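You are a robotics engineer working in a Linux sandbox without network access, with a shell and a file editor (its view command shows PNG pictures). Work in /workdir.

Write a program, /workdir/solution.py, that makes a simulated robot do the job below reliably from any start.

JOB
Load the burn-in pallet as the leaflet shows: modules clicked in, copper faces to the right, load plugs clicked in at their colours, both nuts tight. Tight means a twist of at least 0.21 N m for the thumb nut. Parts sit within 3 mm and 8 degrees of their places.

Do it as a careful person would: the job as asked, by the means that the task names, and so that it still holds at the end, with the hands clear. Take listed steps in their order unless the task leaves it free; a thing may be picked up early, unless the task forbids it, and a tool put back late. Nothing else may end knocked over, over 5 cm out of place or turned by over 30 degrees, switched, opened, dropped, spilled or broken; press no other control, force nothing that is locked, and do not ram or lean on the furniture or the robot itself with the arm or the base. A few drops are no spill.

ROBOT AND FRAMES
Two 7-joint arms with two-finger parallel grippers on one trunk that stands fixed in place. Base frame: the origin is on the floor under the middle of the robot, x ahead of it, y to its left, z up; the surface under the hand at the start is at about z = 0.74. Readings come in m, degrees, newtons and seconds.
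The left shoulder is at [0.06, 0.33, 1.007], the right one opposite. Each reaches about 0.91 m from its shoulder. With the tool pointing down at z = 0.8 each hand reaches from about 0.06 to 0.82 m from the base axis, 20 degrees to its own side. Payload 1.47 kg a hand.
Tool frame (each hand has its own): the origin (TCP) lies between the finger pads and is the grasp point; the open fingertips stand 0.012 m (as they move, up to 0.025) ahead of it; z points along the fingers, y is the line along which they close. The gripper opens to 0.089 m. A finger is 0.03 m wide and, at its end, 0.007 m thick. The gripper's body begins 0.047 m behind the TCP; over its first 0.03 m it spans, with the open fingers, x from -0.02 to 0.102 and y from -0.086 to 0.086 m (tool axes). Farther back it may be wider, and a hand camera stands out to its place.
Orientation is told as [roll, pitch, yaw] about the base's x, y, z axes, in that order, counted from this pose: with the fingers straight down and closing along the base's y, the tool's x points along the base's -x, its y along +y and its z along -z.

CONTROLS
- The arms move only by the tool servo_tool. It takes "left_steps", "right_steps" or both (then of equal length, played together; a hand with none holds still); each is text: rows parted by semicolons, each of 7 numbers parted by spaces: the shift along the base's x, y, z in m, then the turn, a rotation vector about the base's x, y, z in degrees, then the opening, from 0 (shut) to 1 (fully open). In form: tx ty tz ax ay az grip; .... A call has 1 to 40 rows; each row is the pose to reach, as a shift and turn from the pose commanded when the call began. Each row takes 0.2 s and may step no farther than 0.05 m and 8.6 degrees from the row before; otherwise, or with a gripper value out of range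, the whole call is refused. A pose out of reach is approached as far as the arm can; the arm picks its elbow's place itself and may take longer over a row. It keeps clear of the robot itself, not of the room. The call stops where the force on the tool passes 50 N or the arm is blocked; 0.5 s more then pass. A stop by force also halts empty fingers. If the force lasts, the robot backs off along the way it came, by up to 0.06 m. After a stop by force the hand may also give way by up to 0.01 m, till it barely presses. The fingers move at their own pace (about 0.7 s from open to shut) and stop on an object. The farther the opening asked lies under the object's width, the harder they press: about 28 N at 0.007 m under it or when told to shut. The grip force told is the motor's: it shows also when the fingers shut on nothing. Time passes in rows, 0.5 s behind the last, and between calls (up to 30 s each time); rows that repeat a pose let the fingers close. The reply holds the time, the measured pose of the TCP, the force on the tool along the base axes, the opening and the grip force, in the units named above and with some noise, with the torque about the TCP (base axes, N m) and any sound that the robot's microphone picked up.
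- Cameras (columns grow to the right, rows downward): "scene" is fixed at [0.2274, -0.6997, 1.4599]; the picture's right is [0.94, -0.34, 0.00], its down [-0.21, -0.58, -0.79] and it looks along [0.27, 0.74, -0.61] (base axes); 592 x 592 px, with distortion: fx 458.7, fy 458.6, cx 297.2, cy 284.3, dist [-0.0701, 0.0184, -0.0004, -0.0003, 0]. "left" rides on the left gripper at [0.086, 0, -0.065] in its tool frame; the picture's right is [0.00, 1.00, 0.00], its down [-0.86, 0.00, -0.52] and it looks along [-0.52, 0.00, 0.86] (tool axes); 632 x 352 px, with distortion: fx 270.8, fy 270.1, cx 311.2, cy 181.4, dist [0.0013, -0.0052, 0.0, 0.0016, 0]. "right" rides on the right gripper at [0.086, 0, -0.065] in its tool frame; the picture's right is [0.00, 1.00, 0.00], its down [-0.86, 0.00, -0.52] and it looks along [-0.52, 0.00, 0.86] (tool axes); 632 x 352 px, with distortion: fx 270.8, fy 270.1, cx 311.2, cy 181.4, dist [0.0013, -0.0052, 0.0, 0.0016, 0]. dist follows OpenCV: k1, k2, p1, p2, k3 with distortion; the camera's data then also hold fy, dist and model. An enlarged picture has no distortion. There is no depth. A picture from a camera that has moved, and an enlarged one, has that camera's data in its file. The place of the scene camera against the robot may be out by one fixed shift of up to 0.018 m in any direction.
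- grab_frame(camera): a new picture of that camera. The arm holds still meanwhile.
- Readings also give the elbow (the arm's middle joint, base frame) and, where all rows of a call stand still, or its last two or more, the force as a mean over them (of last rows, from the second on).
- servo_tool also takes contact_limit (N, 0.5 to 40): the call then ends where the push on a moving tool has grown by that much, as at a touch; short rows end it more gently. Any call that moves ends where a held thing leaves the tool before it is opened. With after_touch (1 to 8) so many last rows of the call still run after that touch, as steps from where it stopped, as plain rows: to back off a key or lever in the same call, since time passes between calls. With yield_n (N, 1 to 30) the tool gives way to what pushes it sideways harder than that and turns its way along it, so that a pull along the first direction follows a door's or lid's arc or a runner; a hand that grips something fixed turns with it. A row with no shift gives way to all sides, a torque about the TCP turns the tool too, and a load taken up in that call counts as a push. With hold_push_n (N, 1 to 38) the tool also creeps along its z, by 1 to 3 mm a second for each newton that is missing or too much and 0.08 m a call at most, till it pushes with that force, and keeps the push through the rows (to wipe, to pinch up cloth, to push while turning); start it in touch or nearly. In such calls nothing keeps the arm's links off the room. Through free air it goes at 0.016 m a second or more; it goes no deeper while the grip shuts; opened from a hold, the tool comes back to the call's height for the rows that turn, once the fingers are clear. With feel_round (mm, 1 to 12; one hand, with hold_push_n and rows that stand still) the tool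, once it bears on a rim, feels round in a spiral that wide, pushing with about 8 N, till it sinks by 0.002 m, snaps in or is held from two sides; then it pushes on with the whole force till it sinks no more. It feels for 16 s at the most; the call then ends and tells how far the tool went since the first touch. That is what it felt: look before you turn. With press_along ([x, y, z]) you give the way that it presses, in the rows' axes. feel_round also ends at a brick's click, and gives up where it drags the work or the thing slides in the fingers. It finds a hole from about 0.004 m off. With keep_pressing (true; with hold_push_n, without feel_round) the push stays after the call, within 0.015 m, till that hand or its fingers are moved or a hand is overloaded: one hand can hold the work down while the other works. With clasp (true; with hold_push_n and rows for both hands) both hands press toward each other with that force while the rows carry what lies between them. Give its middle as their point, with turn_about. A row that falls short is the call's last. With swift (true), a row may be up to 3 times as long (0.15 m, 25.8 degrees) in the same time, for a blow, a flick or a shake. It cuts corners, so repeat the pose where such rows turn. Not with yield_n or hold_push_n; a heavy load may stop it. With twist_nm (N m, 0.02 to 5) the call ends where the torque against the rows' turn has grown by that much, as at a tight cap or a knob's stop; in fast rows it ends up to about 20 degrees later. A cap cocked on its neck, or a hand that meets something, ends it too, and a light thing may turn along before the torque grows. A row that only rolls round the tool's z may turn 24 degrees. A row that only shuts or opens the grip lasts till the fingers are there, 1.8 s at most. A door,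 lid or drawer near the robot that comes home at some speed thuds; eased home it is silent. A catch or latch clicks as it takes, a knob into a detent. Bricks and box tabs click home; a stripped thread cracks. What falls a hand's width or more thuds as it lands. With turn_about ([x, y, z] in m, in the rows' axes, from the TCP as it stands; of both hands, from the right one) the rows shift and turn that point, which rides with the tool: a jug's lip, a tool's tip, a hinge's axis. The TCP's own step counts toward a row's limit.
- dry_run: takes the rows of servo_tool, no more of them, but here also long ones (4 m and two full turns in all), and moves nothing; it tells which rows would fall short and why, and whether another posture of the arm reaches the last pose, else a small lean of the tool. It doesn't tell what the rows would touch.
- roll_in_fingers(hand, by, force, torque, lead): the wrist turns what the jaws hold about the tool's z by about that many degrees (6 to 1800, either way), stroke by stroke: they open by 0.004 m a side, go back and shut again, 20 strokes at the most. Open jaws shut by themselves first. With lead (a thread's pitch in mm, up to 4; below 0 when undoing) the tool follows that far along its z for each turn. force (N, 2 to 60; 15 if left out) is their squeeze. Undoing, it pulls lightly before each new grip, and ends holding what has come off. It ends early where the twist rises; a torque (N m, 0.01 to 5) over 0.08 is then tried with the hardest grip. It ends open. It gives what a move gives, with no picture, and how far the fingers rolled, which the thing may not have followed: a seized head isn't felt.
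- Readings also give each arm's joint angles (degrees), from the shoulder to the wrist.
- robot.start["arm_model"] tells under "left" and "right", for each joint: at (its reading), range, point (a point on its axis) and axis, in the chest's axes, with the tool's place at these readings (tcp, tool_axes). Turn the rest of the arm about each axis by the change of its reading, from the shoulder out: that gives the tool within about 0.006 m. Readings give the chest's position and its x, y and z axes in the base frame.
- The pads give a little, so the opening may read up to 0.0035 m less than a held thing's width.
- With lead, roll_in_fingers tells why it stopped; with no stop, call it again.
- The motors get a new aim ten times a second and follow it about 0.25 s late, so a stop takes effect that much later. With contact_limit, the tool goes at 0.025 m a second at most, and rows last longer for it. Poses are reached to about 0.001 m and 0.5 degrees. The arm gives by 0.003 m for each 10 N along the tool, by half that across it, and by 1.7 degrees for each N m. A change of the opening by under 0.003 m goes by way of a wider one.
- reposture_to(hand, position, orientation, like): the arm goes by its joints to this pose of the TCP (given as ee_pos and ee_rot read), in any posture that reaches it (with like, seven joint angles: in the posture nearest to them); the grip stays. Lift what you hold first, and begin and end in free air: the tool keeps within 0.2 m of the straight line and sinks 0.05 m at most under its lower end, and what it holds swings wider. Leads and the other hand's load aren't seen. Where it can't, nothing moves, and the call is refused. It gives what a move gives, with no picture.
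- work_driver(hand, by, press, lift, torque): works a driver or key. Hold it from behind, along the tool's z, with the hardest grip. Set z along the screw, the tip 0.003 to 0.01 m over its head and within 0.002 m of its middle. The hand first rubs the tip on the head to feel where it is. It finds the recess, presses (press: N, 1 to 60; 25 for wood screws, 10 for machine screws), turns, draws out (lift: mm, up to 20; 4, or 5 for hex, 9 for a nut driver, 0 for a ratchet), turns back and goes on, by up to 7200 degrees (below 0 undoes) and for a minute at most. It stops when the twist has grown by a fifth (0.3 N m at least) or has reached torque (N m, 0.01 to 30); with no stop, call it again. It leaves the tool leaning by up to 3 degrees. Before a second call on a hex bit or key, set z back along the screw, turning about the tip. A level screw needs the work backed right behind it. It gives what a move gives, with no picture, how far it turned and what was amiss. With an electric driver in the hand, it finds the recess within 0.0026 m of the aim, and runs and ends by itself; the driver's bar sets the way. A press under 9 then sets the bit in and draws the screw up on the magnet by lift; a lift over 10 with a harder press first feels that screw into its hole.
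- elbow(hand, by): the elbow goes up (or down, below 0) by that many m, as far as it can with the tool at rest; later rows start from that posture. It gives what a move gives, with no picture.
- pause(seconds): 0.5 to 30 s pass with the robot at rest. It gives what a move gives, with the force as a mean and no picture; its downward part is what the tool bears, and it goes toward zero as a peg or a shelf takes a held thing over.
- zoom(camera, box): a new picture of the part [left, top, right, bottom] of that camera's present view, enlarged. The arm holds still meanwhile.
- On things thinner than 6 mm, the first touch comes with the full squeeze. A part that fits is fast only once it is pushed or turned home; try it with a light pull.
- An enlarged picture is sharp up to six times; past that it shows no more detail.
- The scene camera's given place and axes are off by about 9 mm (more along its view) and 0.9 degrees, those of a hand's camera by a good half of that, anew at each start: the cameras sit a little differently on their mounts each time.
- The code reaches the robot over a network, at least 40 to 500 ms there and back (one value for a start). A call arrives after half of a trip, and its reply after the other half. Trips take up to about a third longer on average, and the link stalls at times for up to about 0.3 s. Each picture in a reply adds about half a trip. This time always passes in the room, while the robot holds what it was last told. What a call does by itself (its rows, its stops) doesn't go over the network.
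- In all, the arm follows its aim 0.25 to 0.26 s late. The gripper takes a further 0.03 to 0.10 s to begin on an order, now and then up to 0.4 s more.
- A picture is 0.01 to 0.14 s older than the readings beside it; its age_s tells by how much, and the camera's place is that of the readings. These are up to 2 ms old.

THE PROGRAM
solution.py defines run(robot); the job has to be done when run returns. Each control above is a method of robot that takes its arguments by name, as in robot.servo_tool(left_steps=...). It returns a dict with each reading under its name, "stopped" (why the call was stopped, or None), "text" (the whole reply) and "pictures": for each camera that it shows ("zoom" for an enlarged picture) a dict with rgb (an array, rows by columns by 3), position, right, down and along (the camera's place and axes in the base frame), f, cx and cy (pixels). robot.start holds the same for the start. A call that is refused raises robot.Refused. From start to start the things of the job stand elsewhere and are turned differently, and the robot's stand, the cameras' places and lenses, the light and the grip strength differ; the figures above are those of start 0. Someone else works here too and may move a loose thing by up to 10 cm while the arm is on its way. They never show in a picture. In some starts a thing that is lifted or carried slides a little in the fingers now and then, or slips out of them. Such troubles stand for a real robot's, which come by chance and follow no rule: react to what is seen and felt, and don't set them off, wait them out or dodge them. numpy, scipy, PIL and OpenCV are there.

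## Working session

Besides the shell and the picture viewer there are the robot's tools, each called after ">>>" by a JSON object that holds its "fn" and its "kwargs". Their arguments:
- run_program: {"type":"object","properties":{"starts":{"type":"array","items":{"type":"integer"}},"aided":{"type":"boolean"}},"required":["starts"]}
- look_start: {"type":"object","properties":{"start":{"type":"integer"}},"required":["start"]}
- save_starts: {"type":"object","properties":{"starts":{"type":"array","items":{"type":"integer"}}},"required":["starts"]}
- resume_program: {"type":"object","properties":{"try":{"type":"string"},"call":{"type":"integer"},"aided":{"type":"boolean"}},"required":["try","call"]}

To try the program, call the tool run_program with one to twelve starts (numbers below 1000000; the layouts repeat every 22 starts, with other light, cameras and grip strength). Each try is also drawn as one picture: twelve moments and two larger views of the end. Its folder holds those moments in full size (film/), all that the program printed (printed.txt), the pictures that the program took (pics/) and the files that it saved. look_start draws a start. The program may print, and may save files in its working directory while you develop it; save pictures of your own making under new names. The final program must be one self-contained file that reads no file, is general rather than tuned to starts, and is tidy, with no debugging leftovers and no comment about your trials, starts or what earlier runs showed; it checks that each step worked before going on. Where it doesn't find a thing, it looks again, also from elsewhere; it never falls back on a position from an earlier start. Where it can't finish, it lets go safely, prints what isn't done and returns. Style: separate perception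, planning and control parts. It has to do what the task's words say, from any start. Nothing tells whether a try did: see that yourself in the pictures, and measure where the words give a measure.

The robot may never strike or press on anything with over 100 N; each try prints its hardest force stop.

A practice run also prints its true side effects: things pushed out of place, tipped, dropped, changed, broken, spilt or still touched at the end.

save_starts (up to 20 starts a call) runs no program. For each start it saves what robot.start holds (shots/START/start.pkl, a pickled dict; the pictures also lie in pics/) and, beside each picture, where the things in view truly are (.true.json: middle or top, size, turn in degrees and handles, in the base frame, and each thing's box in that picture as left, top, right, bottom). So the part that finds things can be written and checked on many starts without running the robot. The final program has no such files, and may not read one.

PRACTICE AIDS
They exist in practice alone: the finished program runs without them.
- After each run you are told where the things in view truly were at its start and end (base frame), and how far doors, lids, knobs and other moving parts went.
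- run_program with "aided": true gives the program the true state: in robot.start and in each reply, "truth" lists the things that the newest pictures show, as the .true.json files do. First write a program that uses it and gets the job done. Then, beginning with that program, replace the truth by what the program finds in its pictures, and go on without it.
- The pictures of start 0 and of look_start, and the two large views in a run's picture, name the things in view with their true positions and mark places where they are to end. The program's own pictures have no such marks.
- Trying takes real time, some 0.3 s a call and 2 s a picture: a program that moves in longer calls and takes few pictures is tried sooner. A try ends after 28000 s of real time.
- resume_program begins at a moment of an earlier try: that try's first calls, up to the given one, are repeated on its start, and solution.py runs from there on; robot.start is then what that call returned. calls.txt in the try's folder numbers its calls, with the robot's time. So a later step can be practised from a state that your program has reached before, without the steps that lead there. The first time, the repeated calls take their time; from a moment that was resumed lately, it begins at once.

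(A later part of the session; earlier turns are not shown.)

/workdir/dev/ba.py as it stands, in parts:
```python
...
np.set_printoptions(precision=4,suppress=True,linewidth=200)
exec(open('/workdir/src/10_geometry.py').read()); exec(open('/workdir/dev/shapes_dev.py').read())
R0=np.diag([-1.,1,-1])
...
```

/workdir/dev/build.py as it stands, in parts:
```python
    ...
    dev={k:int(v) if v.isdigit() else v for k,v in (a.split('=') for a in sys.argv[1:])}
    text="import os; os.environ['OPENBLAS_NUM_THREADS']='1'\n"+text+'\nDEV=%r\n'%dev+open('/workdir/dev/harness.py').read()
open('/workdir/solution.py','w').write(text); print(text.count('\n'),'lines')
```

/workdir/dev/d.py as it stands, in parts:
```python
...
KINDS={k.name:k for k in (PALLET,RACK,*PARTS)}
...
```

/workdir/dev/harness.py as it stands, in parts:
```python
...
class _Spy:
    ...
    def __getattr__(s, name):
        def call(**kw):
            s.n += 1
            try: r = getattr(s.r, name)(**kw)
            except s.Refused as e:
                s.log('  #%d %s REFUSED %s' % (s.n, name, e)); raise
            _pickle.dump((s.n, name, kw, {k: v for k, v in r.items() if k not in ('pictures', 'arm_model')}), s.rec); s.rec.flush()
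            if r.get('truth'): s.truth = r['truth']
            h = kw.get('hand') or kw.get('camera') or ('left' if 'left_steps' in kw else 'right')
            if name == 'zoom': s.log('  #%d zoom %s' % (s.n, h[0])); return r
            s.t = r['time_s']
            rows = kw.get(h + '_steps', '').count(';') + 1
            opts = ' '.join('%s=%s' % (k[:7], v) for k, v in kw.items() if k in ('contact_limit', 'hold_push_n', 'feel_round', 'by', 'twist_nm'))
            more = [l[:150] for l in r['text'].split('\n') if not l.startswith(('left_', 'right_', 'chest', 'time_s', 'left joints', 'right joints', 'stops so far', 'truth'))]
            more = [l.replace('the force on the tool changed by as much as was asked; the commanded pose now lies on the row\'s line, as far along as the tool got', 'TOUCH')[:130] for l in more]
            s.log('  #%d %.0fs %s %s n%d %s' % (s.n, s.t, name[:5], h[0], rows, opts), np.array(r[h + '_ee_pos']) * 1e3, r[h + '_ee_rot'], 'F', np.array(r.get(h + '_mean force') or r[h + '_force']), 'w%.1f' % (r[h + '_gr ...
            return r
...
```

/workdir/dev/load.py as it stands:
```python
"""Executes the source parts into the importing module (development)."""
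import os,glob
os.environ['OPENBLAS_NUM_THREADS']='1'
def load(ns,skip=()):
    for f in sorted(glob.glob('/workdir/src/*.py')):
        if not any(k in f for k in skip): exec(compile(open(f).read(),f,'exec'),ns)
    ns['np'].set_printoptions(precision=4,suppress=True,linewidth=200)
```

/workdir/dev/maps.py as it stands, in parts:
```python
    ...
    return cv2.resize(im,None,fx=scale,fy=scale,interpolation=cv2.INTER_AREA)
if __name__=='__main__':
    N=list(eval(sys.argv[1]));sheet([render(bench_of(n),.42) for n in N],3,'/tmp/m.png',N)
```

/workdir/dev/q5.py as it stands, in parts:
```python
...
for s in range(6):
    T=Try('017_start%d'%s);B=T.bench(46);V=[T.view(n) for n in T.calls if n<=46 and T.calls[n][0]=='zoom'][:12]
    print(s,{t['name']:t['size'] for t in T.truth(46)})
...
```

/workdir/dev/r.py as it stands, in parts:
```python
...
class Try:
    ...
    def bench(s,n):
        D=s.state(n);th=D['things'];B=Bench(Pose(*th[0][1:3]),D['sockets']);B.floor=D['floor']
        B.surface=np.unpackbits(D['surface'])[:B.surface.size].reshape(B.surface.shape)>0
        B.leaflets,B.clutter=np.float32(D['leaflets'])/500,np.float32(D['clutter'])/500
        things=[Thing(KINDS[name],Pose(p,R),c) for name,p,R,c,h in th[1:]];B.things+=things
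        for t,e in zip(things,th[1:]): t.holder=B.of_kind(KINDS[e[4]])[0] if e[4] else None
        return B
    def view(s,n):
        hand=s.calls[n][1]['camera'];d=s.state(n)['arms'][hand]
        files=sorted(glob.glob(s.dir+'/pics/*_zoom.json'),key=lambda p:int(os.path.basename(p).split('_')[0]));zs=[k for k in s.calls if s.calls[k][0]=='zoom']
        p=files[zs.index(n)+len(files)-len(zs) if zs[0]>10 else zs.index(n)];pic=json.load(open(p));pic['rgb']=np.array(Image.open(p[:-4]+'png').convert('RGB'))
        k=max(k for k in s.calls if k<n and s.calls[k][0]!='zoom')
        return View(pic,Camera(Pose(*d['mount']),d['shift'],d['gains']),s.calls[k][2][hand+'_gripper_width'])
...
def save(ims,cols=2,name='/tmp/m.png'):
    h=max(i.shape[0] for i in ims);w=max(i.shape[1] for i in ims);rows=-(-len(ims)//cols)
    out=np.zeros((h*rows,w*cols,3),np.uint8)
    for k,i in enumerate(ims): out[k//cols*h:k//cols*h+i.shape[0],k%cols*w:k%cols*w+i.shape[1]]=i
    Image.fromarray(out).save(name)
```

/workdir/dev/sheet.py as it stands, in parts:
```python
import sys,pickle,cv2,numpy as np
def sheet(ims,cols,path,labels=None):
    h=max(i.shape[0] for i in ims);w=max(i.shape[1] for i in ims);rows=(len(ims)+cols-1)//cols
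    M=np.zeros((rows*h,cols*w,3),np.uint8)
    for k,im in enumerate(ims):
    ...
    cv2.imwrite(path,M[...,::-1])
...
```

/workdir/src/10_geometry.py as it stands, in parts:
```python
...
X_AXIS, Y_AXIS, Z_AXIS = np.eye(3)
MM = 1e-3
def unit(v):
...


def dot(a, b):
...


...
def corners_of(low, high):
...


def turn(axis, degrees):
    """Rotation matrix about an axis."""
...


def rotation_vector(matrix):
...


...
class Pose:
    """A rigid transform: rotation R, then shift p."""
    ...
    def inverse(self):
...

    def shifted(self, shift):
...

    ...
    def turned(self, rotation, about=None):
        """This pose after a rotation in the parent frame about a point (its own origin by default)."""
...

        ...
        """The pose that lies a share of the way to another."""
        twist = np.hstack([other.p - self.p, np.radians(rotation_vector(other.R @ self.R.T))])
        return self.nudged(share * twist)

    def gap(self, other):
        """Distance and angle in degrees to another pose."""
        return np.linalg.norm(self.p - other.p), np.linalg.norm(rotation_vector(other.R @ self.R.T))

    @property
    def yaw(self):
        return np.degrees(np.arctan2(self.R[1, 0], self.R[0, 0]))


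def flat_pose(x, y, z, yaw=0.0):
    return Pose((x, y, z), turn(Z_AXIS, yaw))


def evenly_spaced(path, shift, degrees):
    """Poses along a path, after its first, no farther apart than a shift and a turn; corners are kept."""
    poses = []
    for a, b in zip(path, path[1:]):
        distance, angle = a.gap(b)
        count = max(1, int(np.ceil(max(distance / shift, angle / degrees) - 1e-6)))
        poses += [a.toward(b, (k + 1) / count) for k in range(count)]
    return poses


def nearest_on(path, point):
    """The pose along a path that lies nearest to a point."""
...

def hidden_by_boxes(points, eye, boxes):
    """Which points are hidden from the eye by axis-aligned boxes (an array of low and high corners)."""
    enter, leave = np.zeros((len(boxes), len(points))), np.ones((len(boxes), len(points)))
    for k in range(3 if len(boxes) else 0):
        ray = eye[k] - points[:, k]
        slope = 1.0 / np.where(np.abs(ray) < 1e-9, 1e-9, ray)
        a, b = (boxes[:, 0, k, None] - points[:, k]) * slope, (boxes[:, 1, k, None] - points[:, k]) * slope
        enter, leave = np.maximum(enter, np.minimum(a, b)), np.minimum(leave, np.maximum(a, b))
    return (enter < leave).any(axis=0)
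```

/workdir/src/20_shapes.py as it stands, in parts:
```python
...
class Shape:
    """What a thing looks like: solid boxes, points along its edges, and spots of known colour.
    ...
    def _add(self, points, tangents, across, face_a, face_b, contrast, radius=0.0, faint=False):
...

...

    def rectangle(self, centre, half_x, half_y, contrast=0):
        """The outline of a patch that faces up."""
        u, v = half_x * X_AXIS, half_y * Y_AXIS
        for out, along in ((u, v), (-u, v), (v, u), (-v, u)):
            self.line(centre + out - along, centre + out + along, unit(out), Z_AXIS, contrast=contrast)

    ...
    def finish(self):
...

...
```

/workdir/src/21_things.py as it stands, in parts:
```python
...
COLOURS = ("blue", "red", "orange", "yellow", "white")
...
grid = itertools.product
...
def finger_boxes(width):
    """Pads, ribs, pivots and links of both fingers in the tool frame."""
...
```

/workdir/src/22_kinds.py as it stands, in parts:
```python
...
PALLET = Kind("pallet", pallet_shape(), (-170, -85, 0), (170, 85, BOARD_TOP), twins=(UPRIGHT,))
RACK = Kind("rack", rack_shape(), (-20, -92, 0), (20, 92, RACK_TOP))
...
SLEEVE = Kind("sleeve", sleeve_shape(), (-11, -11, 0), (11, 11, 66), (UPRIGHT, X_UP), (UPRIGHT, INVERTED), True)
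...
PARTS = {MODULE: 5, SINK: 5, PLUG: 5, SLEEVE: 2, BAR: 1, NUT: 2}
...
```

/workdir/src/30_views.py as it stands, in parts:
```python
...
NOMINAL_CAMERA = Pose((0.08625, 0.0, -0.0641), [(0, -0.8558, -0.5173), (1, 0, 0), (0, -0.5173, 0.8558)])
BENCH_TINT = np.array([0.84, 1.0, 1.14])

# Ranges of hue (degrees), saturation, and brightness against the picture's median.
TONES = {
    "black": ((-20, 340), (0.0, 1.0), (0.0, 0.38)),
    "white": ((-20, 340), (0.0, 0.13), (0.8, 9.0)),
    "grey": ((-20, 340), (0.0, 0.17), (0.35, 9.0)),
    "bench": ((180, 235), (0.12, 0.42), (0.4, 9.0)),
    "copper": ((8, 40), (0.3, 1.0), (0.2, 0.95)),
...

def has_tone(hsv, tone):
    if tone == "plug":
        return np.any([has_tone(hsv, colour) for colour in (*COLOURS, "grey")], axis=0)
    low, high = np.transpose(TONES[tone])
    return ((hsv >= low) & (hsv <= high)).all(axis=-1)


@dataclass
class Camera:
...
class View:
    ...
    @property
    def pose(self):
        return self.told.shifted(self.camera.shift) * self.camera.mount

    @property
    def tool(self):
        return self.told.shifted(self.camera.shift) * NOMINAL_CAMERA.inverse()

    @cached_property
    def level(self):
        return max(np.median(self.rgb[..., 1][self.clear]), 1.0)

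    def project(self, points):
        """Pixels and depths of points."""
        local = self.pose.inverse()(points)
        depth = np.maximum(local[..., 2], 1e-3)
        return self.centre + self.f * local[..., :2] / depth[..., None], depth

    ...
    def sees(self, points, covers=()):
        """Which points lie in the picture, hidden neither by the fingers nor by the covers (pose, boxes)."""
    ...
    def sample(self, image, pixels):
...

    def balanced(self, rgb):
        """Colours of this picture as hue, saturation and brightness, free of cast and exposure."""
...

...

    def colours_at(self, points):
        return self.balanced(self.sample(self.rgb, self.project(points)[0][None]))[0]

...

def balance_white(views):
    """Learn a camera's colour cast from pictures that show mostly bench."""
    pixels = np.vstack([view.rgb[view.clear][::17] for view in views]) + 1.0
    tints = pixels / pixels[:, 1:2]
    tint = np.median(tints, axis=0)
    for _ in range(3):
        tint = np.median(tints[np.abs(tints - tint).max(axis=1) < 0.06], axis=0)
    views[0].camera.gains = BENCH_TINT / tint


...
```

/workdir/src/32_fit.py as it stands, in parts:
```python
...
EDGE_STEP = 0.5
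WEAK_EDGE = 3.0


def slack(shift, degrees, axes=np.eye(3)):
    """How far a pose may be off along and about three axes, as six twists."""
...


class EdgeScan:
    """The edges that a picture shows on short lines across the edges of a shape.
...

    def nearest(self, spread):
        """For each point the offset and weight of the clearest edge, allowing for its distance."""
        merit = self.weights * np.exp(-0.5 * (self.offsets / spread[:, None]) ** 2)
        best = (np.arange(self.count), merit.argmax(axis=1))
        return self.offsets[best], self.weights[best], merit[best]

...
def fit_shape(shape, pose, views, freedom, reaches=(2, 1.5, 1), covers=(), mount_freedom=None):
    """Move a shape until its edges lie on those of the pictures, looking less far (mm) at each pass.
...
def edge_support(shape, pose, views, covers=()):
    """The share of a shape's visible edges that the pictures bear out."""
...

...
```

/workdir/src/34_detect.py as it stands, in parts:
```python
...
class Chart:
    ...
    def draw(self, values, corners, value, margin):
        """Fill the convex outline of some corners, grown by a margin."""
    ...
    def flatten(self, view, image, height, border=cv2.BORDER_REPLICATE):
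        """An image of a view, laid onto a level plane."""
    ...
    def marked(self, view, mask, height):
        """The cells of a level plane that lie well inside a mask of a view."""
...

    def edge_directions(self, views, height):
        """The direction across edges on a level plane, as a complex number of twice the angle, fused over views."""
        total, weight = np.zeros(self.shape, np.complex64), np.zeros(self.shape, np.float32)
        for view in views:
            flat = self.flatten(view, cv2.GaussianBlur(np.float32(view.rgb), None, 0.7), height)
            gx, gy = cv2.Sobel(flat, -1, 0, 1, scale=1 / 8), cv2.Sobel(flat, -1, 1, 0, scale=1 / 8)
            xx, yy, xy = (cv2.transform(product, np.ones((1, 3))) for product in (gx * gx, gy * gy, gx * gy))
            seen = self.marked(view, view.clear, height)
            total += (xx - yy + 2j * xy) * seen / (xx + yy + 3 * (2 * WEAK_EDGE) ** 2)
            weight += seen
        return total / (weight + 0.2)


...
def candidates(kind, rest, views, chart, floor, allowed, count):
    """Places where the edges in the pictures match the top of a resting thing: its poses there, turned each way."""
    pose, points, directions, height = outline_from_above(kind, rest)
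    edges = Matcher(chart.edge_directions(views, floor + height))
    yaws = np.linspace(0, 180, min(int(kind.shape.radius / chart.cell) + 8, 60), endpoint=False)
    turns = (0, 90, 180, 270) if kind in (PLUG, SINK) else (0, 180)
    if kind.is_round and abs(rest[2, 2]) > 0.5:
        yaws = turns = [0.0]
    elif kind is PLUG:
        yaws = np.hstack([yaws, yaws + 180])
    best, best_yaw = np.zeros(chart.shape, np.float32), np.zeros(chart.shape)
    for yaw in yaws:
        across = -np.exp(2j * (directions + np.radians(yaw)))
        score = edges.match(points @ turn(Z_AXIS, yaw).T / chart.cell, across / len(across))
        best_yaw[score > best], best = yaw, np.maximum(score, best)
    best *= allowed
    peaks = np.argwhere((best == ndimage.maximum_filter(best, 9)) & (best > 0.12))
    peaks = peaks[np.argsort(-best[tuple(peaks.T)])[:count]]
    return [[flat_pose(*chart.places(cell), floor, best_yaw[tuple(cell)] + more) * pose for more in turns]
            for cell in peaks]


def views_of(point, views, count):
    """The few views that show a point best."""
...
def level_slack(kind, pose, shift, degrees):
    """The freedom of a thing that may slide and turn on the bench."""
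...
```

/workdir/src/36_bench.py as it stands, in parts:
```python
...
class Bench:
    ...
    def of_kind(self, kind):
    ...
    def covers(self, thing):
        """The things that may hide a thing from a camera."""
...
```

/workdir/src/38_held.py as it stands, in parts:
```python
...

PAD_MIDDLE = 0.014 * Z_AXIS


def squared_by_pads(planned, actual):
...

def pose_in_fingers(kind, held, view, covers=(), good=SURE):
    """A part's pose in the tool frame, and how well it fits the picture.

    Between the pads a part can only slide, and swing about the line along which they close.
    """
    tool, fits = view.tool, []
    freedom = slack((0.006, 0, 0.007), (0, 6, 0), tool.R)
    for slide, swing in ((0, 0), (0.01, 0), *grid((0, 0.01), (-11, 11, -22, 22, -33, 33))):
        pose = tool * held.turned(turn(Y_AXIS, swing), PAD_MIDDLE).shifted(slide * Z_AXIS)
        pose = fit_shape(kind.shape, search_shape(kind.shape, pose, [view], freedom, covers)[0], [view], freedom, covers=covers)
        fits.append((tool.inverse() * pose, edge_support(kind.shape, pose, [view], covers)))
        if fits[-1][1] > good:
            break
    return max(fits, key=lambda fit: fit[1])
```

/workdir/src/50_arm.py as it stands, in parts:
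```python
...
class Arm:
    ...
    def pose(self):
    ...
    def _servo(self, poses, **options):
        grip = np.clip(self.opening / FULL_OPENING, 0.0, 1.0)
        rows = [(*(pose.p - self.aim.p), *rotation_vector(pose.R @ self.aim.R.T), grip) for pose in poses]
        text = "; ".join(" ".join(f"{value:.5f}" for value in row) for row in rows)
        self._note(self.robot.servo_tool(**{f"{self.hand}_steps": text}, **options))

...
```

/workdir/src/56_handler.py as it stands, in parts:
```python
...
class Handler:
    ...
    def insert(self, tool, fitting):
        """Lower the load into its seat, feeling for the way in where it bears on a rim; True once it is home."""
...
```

```bash
cd /workdir; cat > dev/q6.py <<'E'
from r import *
import d
def variant(g):
    def _find_peaks(self, view, pixels, normals, contrast):
        half = int(np.median(self.reach / self.pixel) / EDGE_STEP) + 6
        steps = EDGE_STEP * np.arange(-half, half + 1)
        lines, sideways = pixels[:, None] + steps[:, None] * normals[:, None], normals[:, None, ::-1] * (-1, 1)
        profile = sum(np.float32(view.sample(view.rgb, lines + k * sideways)) for k in (-1, 0, 1)) / 3
        def st(profile):
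            slope = ndimage.gaussian_filter1d(profile, 0.8 / EDGE_STEP, axis=1, order=1) / EDGE_STEP
            return np.where(contrast != 0, np.maximum(contrast * slope.mean(axis=2), 0), np.sqrt(dot(slope, slope) / 3))
        strength,clear=st((profile/100)**g*100),st(profile)[:,1:-1]
        before, here, after = strength[:, :-2], strength[:, 1:-1], strength[:, 2:]
        between = np.clip(0.5 * (before - after) / np.minimum(before - 2 * here + after, -1e-6), -1, 1)
        self.offsets = (steps[1:-1] + EDGE_STEP * between) * self.pixel[:, None]
        self.weights = ((here > before) & (here >= after)) * clear ** 2 / (clear ** 2 + WEAK_EDGE ** 2)
    EdgeScan._find_peaks=_find_peaks
S=[]
for s in range(6):
    T=Try('017_start%d'%s);S.append((T.bench(46),[T.view(n) for n in T.calls if n<=46 and T.calls[n][0]=='zoom'][:12]))
for g in (1,1.5,2.2):
    variant(g);print('gamma',g)
    for k in (PALLET,RACK,*PARTS):
        out=[]
        for B,V in S:
            es=[]
            for t in B.of_kind(k):
                if k is SLEEVE and t.pose.p[1]<0: continue
                near=views_of(t.middle,V,4);p=fit_shape(k.shape,t.pose,near,level_slack(k,t.pose,.004,4),covers=B.covers(t));es.append(edge_support(k.shape,p,near,B.covers(t)))
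            out.append(np.mean(es) if es else 0)
        print('  %-14s'%k.name,np.round(out,2))
E
python3 dev/q6.py
```

```text
gamma 1
  pallet         [0.83 0.76 0.85 0.85 0.81 0.86]
  rack           [0.95 0.74 0.91 0.88 0.89 0.97]
  power module   [0.76 0.69 0.85 0.77 0.82 0.85]
  heat sink      [0.78 0.67 0.86 0.76 0.85 0.83]
  load plug      [0.69 0.7  0.78 0.75 0.75 0.71]
  sleeve         [0.63 0.59 0.89 0.75 0.8  0.93]
  locking bar    [0.92 0.89 0.94 0.9  0.91 0.94]
  thumb nut      [0.81 0.76 0.82 0.8  0.75 0.74]
gamma 1.5
  pallet         [0.84 0.78 0.85 0.86 0.81 0.86]
  rack           [0.95 0.8  0.93 0.9  0.89 0.97]
  power module   [0.81 0.75 0.87 0.82 0.85 0.87]
  heat sink      [0.82 0.73 0.88 0.79 0.87 0.86]
  load plug      [0.67 0.74 0.77 0.75 0.75 0.67]
  sleeve         [0.85 0.84 0.96 0.91 0.92 0.97]
  locking bar    [0.91 0.9  0.94 0.89 0.9  0.93]
  thumb nut      [0.85 0.78 0.83 0.8  0.78 0.75]
gamma 2.2
  pallet         [0.82 0.77 0.83 0.84 0.78 0.84]
  rack           [0.94 0.85 0.94 0.91 0.88 0.96]
  power module   [0.81 0.76 0.87 0.84 0.85 0.86]
  heat sink      [0.85 0.78 0.89 0.82 0.89 0.88]
  load plug      [0.61 0.73 0.74 0.7  0.72 0.59]
  sleeve         [0.94 0.94 0.98 0.98 0.95 0.97]
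  locking bar    [0.87 0.86 0.92 0.86 0.86 0.89]
  thumb nut      [0.85 0.79 0.82 0.79 0.81 0.75]
```

```bash
cd /workdir; grep -c "out of reach" runs/017_start*/log.txt; grep -h -E "out of reach|blocked" runs/017_start[01235]/log.txt | cut -c1-250 | head; grep -h "= insert" runs/017_start*/log.txt | cut -c1-50 | awk '{print $3}' | sort | uniq -c; for k in "power module" "heat sink" "load plug" "sleeve" "locking bar" "thumb nut"; do echo "$k hover:" $(grep -h "= confirm.*$k True views 1" runs/017_start*/log.txt | sed 's/.*match \([0-9.]*\).*/\1/' | sort | tr '\n' ' '); echo "$k shows:" $(grep -h "= shows.*$k .* views 1" runs/017_start*/log.txt | sed 's/.*match \([0-9.]*\).*/\1/' | sort | tr '\n' ' '); done; grep -h "= confirm.*False" runs/017_start[1235]/log.txt | cut -c1-150
```

```text
runs/017_start0/log.txt:0
runs/017_start1/log.txt:0
runs/017_start2/log.txt:0
runs/017_start3/log.txt:0
runs/017_start4/log.txt:6
runs/017_start5/log.txt:0
      2 False
    100 True
power module hover: 0.59 0.59 0.60 0.62 0.63 0.64 0.64 0.64 0.65 0.65 0.65 0.65 0.67 0.67 0.68 0.71 0.72 0.72 0.74 0.75 0.78 0.83 0.83 0.84 0.85 0.86 0.86 0.86 0.87 0.93
power module shows: 0.50 0.52 0.58 0.65 0.69 0.70 0.73 0.73 0.73 0.74 0.74 0.74 0.75 0.75 0.76 0.76 0.77 0.81 0.82 0.83 0.84 0.85 0.85 0.85 0.86 0.87 0.88 0.89 0.89
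heat sink hover: 0.49 0.57 0.66 0.68 0.75 0.76 0.79 0.83 0.85 0.86 0.86 0.87 0.87 0.88 0.90 0.90 0.90 0.90 0.91 0.91 0.91 0.93 0.93 0.93 0.94 0.95
heat sink shows: 0.69 0.76 0.78 0.82 0.83 0.84 0.85 0.86 0.87 0.88 0.89 0.91 0.91 0.92 0.92 0.92 0.92 0.93 0.93 0.93 0.94 0.94 0.94 0.95 0.96
load plug hover: 0.55 0.57 0.57 0.58 0.65 0.67 0.67 0.69 0.69 0.70 0.71 0.71 0.73 0.73 0.73 0.73 0.74 0.76 0.76 0.78 0.78 0.79 0.80 0.81 0.81 0.82 0.84 0.85 0.86 0.87 0.89 0.89 0.93
load plug shows: 0.66 0.74 0.74 0.75 0.76 0.78 0.81 0.81 0.82 0.84 0.84 0.85 0.85 0.85 0.86 0.88 0.88 0.88 0.92 0.92 0.92 0.94 0.96 0.98 0.99
sleeve hover: 0.39 0.73 0.74 0.78 0.82 0.86 0.95 0.98 0.98 0.98
sleeve shows: 0.52 0.53 0.55 0.56 0.67 0.79 0.82 0.83 0.86
locking bar hover: 0.78 0.82 0.83 0.84 0.86 0.87 0.90
locking bar shows: 0.89 0.91 0.92 0.92
thumb nut hover: 0.76 0.78 0.80 0.80 0.80 0.82 0.82 0.85 0.93
thumb nut shows: 0.73 0.77 0.78 0.81 0.84 0.84 0.87 0.88
  = confirm sleeve False views 1 match 0.33 d[-0.4  4.5  0. ] r[0. 0. 0.]  cpu0.1
  = confirm sleeve False views 3 match 0.33 d[ 0.9 -0.6  0. ] r[0. 0. 0.]  cpu0.1
  = confirm thumb nut False views 1 match 0.01 d[ 0.8 -0.5  0. ] r[0. 0. 0.]  cpu0.0
  = confirm thumb nut False views 3 match 0.01 d[-2.1 -1.   0. ] r[0. 0. 0.]  cpu0.1
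  = confirm heat sink False views 1 match 0.07 d[0.6 0.7 0. ] r[ 0.   0.  -0.4] truth-est [-83.    7.8   0.2] yaw -6.0 tilt 0 cpu0.1
  = confirm heat sink False views 3 match 0.02 d[-0.2 -0.7  0. ] r[0.  0.  2.5] truth-est [-82.2   9.2   0.2] yaw -6.0 tilt 0 cpu0.2
```

```bash
cd /workdir; sed -n 712,760p runs/017_start1/log.txt | cut -c1-200 | grep -v zoom; grep -h "plan_next" runs/017_start*/log.txt | sed 's/.*cpu//' | sort -n | tail -12 | tr '\n' ' '
```

```text
  #428 1150s servo l n2  [806.2 267.1 771.6] [-0.3, 19.9, 179.9] F [0.1 0.2 0.2] w28.8 q  
  = squared_by_pads actual d[ 0.9 -0.6 -0.7] r[-0.2  0.1 -0.1] kept d[ 0.9  0.  -0.7] r[0.  0.1 0. ] cpu0.0
  #430 1152s servo l n4  [806.3 267.4 792.9] [-0.3, 19.8, 179.9] F [ 0.4  0.2 -0.9] w28.8 q  
> set_down Stop(P(464.8 161.3 773.1 y150.0 t20.0) o46 L0)
  #431 1156s servo l n13  [462.6 158.4 890.9] [0.1, 20.0, 149.9] F [-0.4 -0.4 -0.6] w28.8 q [-14 -12  38 148  24  23 -26] 
  #432 1160s servo l n19 contact=3.0 [463.4 161.6 802.8] [0.1, 20.0, 150.0] F [ 0.5  0.1 -0.7] w28.8 q [-13   6  34 152   0   3  -9] 
  = look_at_load thumb nut  cpu0.0
  #434 1163s servo l n11 contact=3.0 [464.6 161.7 771.9] [0.1, 20.0, 150.0] F [-0.5  0.8 -0.4] w28.8 q  ["stopped in row 11 (left hand): the force on the tool changed by as much as was asked; the comm
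  #435 1164s servo l n2  [463.9 162.6 772. ] [0.1, 20.0, 150.0] F [ 0.4 -0.2  0.1] w46.6 q  
  #436 1166s servo l n6  [463.6 161.1 800.9] [0.1, 20.0, 150.0] F [ 0.3 -0.6 -1.5] w46.6 q  
== ADVANCE thumb nut call 436 t 1166 real 2023 cpu 106
  = plan_next -150 cpu0.9
> run thumb nut@P(474.0 156.0 739.8 y-30.0 t0.0) Carry(fit right w30 c0.4 Stop(P(474.0 156.0 769.9 y-105.0 t0.0) o46 L0) Stop(P(593.3 -103.2 870.2 y-172.9 t0.0) o46 L0)) -150
> take_hold thumb nut@P(474.0 156.0 739.8 y-30.0 t0.0) Carry(fit right w30 c0.4 Stop(P(474.0 156.0 769.9 y-105.0 t0.0) o46 L0) Stop(P(593.3 -103.2 870.2 y-172.9 t0.0) o46 L0))
> park 
  #437 1171s servo l n15  [ 299.7  550.  1066.3] [0.0, -0.1, -144.9] F [ 0.2  0.  -0.1] w46.6 q [-53 -30   7 128   4  81 -11] 
  #438 1172s repos l n1  [ 299.7  550.1 1059.5] [0.0, -0.1, -144.9] F [ 1.3  1.  -0.6] w46.6 q [-43 -30   0 129   0  80  -7] 
  #439 1177s servo r n20  [476.6 158.5 885.4] [0.1, 0.2, -104.8] F [-0.2  0.7  0. ] w45.7 q [ 21  45  42  75 -30  70  -9] 
  #440 1181s servo r n18 contact=3.0 [473.7 155.6 800.3] [0.1, 0.3, -104.8] F [-0.6 -0.1  0.2] w45.2 q [ 22  50  38  81 -34  59  -7] 
  = confirm thumb nut False views 1 match 0.01 d[ 0.8 -0.5  0. ] r[0. 0. 0.]  cpu0.0
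!! MISHAP the thumb nut is not where it was [474.  156.  748.8]
> free_hand 
> refresh [474.  156.  748.8]
> look_round [474.  156.  748.8]
> park 
  #442 1186s servo r n21  [ 299.  -552.2 1061.3] [0.0, 0.1, 145.4] F [ 0.7  1.  -0.1] w45.2 q [-45 -29   2 129   1  80  -9] 
  #443 1188s repos r n1  [ 299.8 -550.1 1060.5] [0.0, 0.0, 144.8] F [-0.1 -0.5  0.3] w45.2 q [-43 -30   1 129   0  80  -7] 
  #444 1192s servo l n15  [434.3 170.7 917.9] [0.0, 31.0, 157.2] F [-0.1  0.7 -0.4] w0.0 q [  1 -25  28 160  36  13 -25] 
  #446 1195s servo l n14  [374.9 116.3 889.5] [0.3, 57.0, -157.7] F [ 0.6 -0.6  0.8] w0.0 q [-20 -74  94 158  39  27  59] 
  #447 1196s servo l n2 contact=3.0 [375.  116.1 887.6] [0.3, 57.0, -157.8] F [-0.4 -0.8 -0.2] w0.0 q  
  #449 1204s servo l n25  [433.  254.4 887.3] [-0.1, 56.9, 112.3] F [ 0.5  0.4 -0.2] w0.0 q [ -32   22    4  138 -108  -59   23] 
  #450 1205s servo l n2 contact=3.0 [433.1 254.4 886.6] [-0.1, 56.8, 112.3] F [ 0.6  0.4 -0.4] w0.0 q  
  = follow_pallet True d[-0.9 -0.2  0. ] r[0.  0.  0.1] sup 0.58 n 1627
  = confirm thumb nut False views 3 match 0.01 d[-2.1 -1.   0. ] r[0. 0. 0.]  cpu0.1
  = search missing [] found  nut:0.84* cpu0.1
== ADVANCE thumb nut call 451 t 1205 real 2075 cpu 109
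  = plan_next -150 cpu0.9
> run thumb nut@P(399.5 144.9 739.8 y0.0 t0.0) Carry(fit right w30 c0.4 Stop(P(399.5 144.9 769.9 y-150.0 t0.0) o46 L0) Stop(P(592.5 -103.2 870.2 y-172.9 t0.0) o46 L0)) -150
> take_hold thumb nut@P(399.5 144.9 739.8 y0.0 t0.0) Carry(fit right w30 c0.4 Stop(P(399.5 144.9 769.9 y-150.0 t0.0) o46 L0) Stop(P(592.5 -103.2 870.2 y-172.9 t0.0) o46 L0))
> park 
  #452 1214s servo l n23  [ 299.9  548.4 1059.1] [0.1, 0.0, -145.2] F [ 0.4 -0.4 -0.3] w0.0 q [  28   42 -111  106 -141  -91  126] 
  #453 1219s repos l n1  [ 299.3  549.9 1059.6] [-0.1, 0.1, -145.0] F [ 0.2  0.  -0.4] w0.0 q [-43 -30   0 129   0  80  -7] 
  #454 1224s servo r n20  [400.  146.2 883.3] [0.0, 0.1, -150.1] F [-0.3  0.1  1. ] w45.2 q [ 13  37  51  94 -32  64  44] 
4.3 4.3 4.6 6.2 14.6 15.8 16.4 18.9 19.7 22.6 22.9 39.8 
```

```bash
cd /workdir; mkdir -p old; cp -r src old/src_017; cat > dev/ed.py <<'E'
"""Small text-editing helpers (development)."""
def sub(f,a,b):
    f='/workdir/'+f;s=open(f).read(); assert s.count(a)==1,(f,s.count(a),a); open(f,'w').write(s.replace(a,b))
def between(f,a,b,new):
    f='/workdir/'+f;s=open(f).read(); assert s.count(a)==1,(f,s.count(a),a); i=s.index(a); j=s.index(b,i+1) if b else len(s); open(f,'w').write(s[:i]+new+s[j:])
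E
python3 - <<'E'
import sys; sys.path.insert(0,'/workdir/dev')
from ed import *
# linear light
sub('src/32_fit.py',"WEAK_EDGE = 3.0\n","GAMMA = 1.8\n")
between('src/32_fit.py',"        slope = ndimage.gaussian_filter1d(profile","    def nearest(self",'''        slopes = ndimage.gaussian_filter1d([profile ** GAMMA, profile], 0.8 / EDGE_STEP, axis=2, order=1) / EDGE_STEP
        light, clearness = np.where(contrast != 0, np.maximum(contrast * slopes.mean(axis=3), 0), np.sqrt(dot(slopes, slopes) / 3))
        before, here, after, clearness = light[:, :-2], light[:, 1:-1], light[:, 2:], clearness[:, 1:-1]
        between = np.clip(0.5 * (before - after) / np.minimum(before - 2 * here + after, -1e-6), -1, 1)
        self.offsets = (steps[1:-1] + EDGE_STEP * between) * self.pixel[:, None]
        self.weights = ((here > before) & (here >= after)) * clearness ** 2 / (clearness ** 2 + WEAK_EDGE ** 2)

''')
sub('src/30_views.py',"BENCH_TINT = np.array([0.84, 1.0, 1.14])\n","BENCH_TINT = np.array([0.84, 1.0, 1.14])\nWEAK_EDGE = 3.0\n")
between('src/30_views.py',"def has_tone","@dataclass",'''MIXED_TONES = {"plug": (*COLOURS, "grey"), "metal": ("grey", "black")}


def has_tone(hsv, tone):
    if tone in MIXED_TONES:
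        return np.any([has_tone(hsv, part) for part in MIXED_TONES[tone]], axis=0)
    low, high = np.transpose(TONES[tone])
    return ((hsv >= low) & (hsv <= high)).all(axis=-1)


def edge_directions(image):
    """The direction across edges, from rows toward columns, as complex numbers of twice the angle; near 1 at clear edges."""
    down, across = cv2.Sobel(image, -1, 0, 1, scale=1 / 8), cv2.Sobel(image, -1, 1, 0, scale=1 / 8)
    dd, aa, da = (cv2.transform(product, np.ones((1, 3))) for product in (down * down, across * across, down * across))
    return (dd - aa + 2j * da) / (dd + aa + 3 * (2 * WEAK_EDGE) ** 2)


''')
sub('src/30_views.py',"}\n\n\nMIXED","}\nMIXED")
between('src/34_detect.py',"            flat = self.flatten(view, cv2.Gauss","            weight += seen",'''            seen = self.marked(view, view.clear, height)
            total += seen * edge_directions(self.flatten(view, view.smooth, height))
''')
sub('src/34_detect.py','''    def edge_directions(self, views, height):
        """The direction across edges on a level plane, as a complex number of twice the angle, fused over views."""''','''    def fused_edges(self, views, height):
        """The direction across edges on a level plane, fused over views."""''')
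sub('src/34_detect.py',"chart.edge_directions(views","chart.fused_edges(views")
between('src/30_views.py',"    @property\n    def hsv","    def colours_at",'''    @property
    def smooth(self):
        return cv2.GaussianBlur(np.float32(self.rgb), None, 0.7)

    @property
    def hsv(self):
        return self.balanced(cv2.GaussianBlur(self.rgb, None, 1.0))

    def lookup(self, values, points):
        """What an image of this view holds at some points; beyond the picture, what its border holds."""
        columns, rows = np.moveaxis(np.int32(np.clip(self.project(points)[0] + 0.5, 0, self.size - 1)), -1, 0)
        return values[rows, columns]

    def edge_agreement(self, directions, points, tangents):
        """How well an image of edge directions agrees with edges through some points, from -1 to 1."""
        normals = np.cross(tangents, points - self.pose.p) @ self.pose.R[:, :2]
        across = normals[..., 1] + 1j * normals[..., 0] + 1e-9
        return (self.lookup(directions, points) * across.conj() / across).real

''')
between('src/30_views.py',"    @cached_property\n    def clear","def balance_white",'''    def outline(self, corners):
        """A mask of the convex hull of some points."""
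        hull = cv2.convexHull(np.int32(np.clip(self.project(corners)[0], -9999, 9999)))
        return cv2.fillConvexPoly(np.zeros(self.rgb.shape[:2], np.uint8), hull, 1) > 0

    @property
    def fingers(self):
        return np.any([self.outline(self.tool(corners_of(low - 0.002, high + 0.002))) for low, high in finger_boxes(self.width)], axis=0)

    @cached_property
    def clear(self):
        """A mask of the pixels that look down past the fingers."""
        across, down = ((np.arange(count) - centre) / self.f for count, centre in zip(self.size, self.centre))
        rise = self.pose.R[2]
        return (rise[0] * across + rise[1] * down[:, None] + rise[2] < -0.2) & ~self.fingers


''')
between('src/10_geometry.py',"def hidden_by_boxes",None,'''def first_hits(starts, rays, boxes):
    """The share of each ray at which it enters one of some axis-aligned boxes (low and high corners), else infinity."""
    enter, leave = np.zeros((len(boxes), len(rays))), np.ones((len(boxes), len(rays)))
    for k in range(3 if len(boxes) else 0):
        slope = 1.0 / np.where(np.abs(rays[:, k]) < 1e-9, 1e-9, rays[:, k])
        a, b = (boxes[:, 0, k, None] - starts[..., k]) * slope, (boxes[:, 1, k, None] - starts[..., k]) * slope
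        enter, leave = np.maximum(enter, np.minimum(a, b)), np.minimum(leave, np.maximum(a, b))
    return np.where(enter < leave, enter, np.inf).min(axis=0, initial=np.inf)


def hidden_by_boxes(points, eye, boxes):
    return first_hits(points, eye - points, boxes) < np.inf
''')
between('src/38_held.py',"def pose_in_fingers",None,'''def slid(held, slide_x, slide_z, swing):
    """Between the pads a part can only slide, and swing about the line along which they close."""
    return held.turned(turn(Y_AXIS, swing), PAD_MIDDLE).shifted((slide_x, 0.0, slide_z))


def learn_looks(kind, held, view):
    """A shape made of the edges that a view shows on a part in the fingers: its outline, print and all."""
    pose, image = view.tool * held, view.smooth
    directions = edge_directions(image)
    pixels = np.argwhere(cv2.Canny(np.uint8(image), 30, 60, L2gradient=True) & ~view.fingers & view.outline(pose(kind.corners * 1.1)))
    angles = np.angle(directions[tuple(pixels.T)]) / 2
    eye = pose.inverse() * view.pose
    rays = 0.3 * unit(np.insert((pixels[:, ::-1] - view.centre) / view.f, 2, 1.0, axis=1)) @ eye.R.T
    shares = np.minimum(first_hits(eye.p, rays, kind.shape.solids), first_hits(eye.p, rays, kind.shape.solids + GROWN) + 0.01)
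    points = eye.p + rays * np.minimum(shares, 1.0)[:, None]
    keep = np.flatnonzero((shares < 1.0) & view.sees(pose(points)))
    keep = keep[::1 + len(keep) // 400]
    across = np.column_stack([np.sin(angles), np.cos(angles), 0 * angles])[keep] @ eye.R.T
    tangents = unit(np.cross(np.column_stack([np.sin(angles), np.cos(angles), 0 * angles])[keep] @ eye.R.T, eye.R[:, 2]))
    looks = Shape(1.0)
    looks.trace(points[keep] / MM, tangents, across, -unit(rays[keep]))
    return looks.finish()


def pose_in_fingers(looks, held, view):
    """A part's pose in the tool frame after it may have slid, and how well that fits the view."""
    tool, directions = view.tool, ndimage.gaussian_filter(edge_directions(view.smooth), 1.0)
    points, tangents = looks.edges[::2, :3], looks.edges[::2, 3:6]
    slides = np.array(list(grid(np.arange(-12, 13) * MM, [0], np.arange(-10, 21) * MM))) @ np.eye(3)
    best = []
    for swing in range(-30, 31, 2):
        pose = tool * slid(held, 0, 0, swing)
        scores = view.edge_agreement(directions, pose(points) + (slides @ tool.R.T)[:, None], tangents @ pose.R.T).mean(axis=1)
        best.append((scores.max(), swing, scores.argmax()))
    starts = [held] + [slid(held, *slides[index, ::2], swing) for _, swing, index in sorted(best)[-3:]]
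    poses = [fit_shape(looks, tool * start, [view], slack((0.002, 0, 0.002), (0, 2, 0), tool.R), (1, 0.7, 0.7)) for start in starts]
    return [(tool.inverse() * pose, edge_support(looks, pose, [view])) for pose in poses]
''')
sub('src/38_held.py',"PAD_MIDDLE = 0.014 * Z_AXIS\n","PAD_MIDDLE = 0.014 * Z_AXIS\nGROWN = np.array([[-2 * MM], [2 * MM]])\n")
sub('src/20_shapes.py',"    def rectangle(",'''    def trace(self, points, tangents, across, face):
        self._add(points, tangents, across, face, face, 0)

    def rectangle(''')
E
cat > dev/q7.py <<'E'
from r import *
import re
np.set_printoptions(precision=1,suppress=True)
def pairs(name):
    T=Try(name)
    for p in sorted(glob.glob(T.dir+'/load_*.pkl'),key=lambda p:int(p.split('_')[-1][:-4])):
        n=int(p.split('_')[-1][:-4]);D=pickle.load(open(p,'rb'))
        a=max(k for k in T.calls if k<n and T.calls[k][0]=='zoom' and T.calls[k-1][0]=='servo_tool' and (lambda s:s.count(';')==1 and 'contact_limit' not in T.calls[k-1][1])(list(T.calls[k-1][1].values())[0]))
        yield T,a,n,KINDS[D['kind']],Pose(*D['held'])
if __name__=='__main__':
  for s in sys.argv[1:]:
    for T,a,n,kind,held in pairs(s):
        A,B=T.view(a),T.view(n);t0=time.time()
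        looks=learn_looks(kind,held,A);fits=pose_in_fingers(looks,held,B)
        d=lambda p:'%s %5.1f'%(((p(kind.middle)-held(kind.middle))*1e3)[::2],rotation_vector(p.R@held.R.T)[1])
        best=max(fits[1:],key=lambda f:f[1])
        print(s[-1],a,n,'%-13s n%3d self %.2f | zero %s %.2f | best %s %.2f  %.1fs'%(kind.name,len(looks.edges),edge_support(looks,A.tool*held,[A]),d(fits[0][0]),fits[0][1],d(best[0]),best[1],time.time()-t0))
E
python3 dev/q7.py 017_start4 017_start1
```

```text
4 52 56 power module  n302 self 0.88 | zero [-0.   0.1]   0.0 0.86 | best [0.  0.1]   0.1 0.86  1.0s
4 88 92 power module  n346 self 0.92 | zero [-0.  0.]   0.0 0.89 | best [-0.  0.]   0.0 0.89  1.0s
4 103 108 power module  n366 self 0.90 | zero [0.4 0.1]  -0.0 0.46 | best [-0.   5.7]  -0.4 0.87  1.3s
4 103 118 power module  n366 self 0.90 | zero [ 0.3 -0.2]   1.5 0.46 | best [0.2 4.7]   1.4 0.85  1.1s
4 103 128 power module  n366 self 0.90 | zero [ 1.4 -0.6]   0.6 0.48 | best [0.4 3.9]  -1.4 0.86  1.0s
4 151 155 power module  n393 self 0.89 | zero [-0.1  0.1]   0.0 0.85 | best [0. 0.]   0.1 0.85  1.1s
1 52 56 power module  n234 self 0.84 | zero [ 0.1 -0.2]   0.1 0.73 | best [ 0.  -0.2]   0.1 0.73  0.6s
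1 68 73 power module  n338 self 0.88 | zero [-0.   0.1]   0.0 0.88 | best [-0.   0.1]   0.0 0.88  1.0s
1 84 88 power module  n366 self 0.76 | zero [ 0.3 -0.1]   0.2 0.76 | best [ 1.1 -0.2]   6.0 0.79  1.2s
1 99 103 power module  n320 self 0.81 | zero [-0.1  0.1]   0.0 0.80 | best [-0.1  0.1]   0.0 0.80  1.0s
1 114 119 power module  n342 self 0.88 | zero [-0.  0.]   0.1 0.81 | best [ 0.1 -0.1]   0.1 0.82  1.1s
1 130 134 heat sink     n389 self 0.81 | zero [-0.3 -0.1]   0.2 0.75 | best [-0.3 -0.1]  -0.1 0.75  1.1s
1 147 151 heat sink     n345 self 0.84 | zero [-0.1 -0.1]  -0.0 0.80 | best [-0.1 -0.1]  -0.0 0.80  1.1s
1 161 165 heat sink     n342 self 0.88 | zero [ 0.1 -0. ]   0.9 0.78 | best [ 0.1 -0.1]   0.4 0.78  1.0s
1 175 179 heat sink     n375 self 0.82 | zero [ 0.  -0.1]   0.2 0.76 | best [ 0.  -0.2]  -0.1 0.76  1.1s
1 189 193 heat sink     n394 self 0.84 | zero [-0.1  0.3]   0.5 0.70 | best [-0.1  0.3]   0.5 0.70  1.3s
1 203 207 load plug     n210 self 0.85 | zero [ 0.4 -0.1]   1.2 0.70 | best [ 0.4 -0.1]   1.2 0.70  0.8s
1 217 221 load plug     n219 self 0.85 | zero [ 1.  -0.7]   1.2 0.75 | best [ 2.  -1.9]   0.3 0.75  0.9s
1 231 235 load plug     n237 self 0.68 | zero [ 0.1 -0.1]   0.3 0.86 | best [ 0.1 -0. ]   0.2 0.86  0.6s
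1 246 250 load plug     n364 self 0.82 | zero [ 2.2 -2.3]  -2.2 0.56 | best [ 4.6 -3.6]  12.4 0.53  1.1s
1 262 266 load plug     n 93 self 0.69 | zero [ 0.6 -0.6]  -0.1 0.53 | best [ 5.2 -6.4] -26.2 0.59  0.2s
1 276 280 load plug     n157 self 0.78 | zero [ 1.5 -1.6]  -0.6 0.65 | best [ 1.6 -1.7]  -0.6 0.64  0.3s
1 303 306 sleeve        n136 self 0.79 | zero [ 1.2 -1.4]  -0.7 0.89 | best [ 2.  -2.2]  -1.5 0.90  0.3s
1 360 363 sleeve        n122 self 0.76 | zero [ 0.6 -0.8]  -0.2 0.68 | best [-4.4  3.8]   3.3 0.61  0.3s
1 395 398 locking bar   n272 self 0.84 | zero [-0.7  0.7]  -0.4 0.85 | best [3.6 0.9]  -0.3 0.84  0.7s
1 411 414 thumb nut     n300 self 0.85 | zero [-0.1 -0. ]  -0.2 0.85 | best [-0.2  0. ]  -0.4 0.85  0.9s
1 429 433 thumb nut     n219 self 0.83 | zero [-0.3  0.1]  -0.8 0.59 | best [-4.   1.7] -13.5 0.59  0.6s
1 459 462 thumb nut     n248 self 0.86 | zero [-0.4  0.5]   0.7 0.84 | best [-0.2  0.3]   0.8 0.84  0.7s
```

```bash
cd /workdir; cat > dev/q8.py <<'E'
from q7 import *
ims=[]
for T,a,n,kind,held in pairs(sys.argv[1]):
    if str(a) in sys.argv[2:]:
        A,B=T.view(a),T.view(n);looks=learn_looks(kind,held,A)
        for v in (A,B):
            im=draw(v,[(looks,v.tool*held)],2);ims.append(im[224:704,432:832])
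save(ims,4)
E
python3 dev/q8.py 017_start1 246 262 360 429
```

```text
(no output)
```

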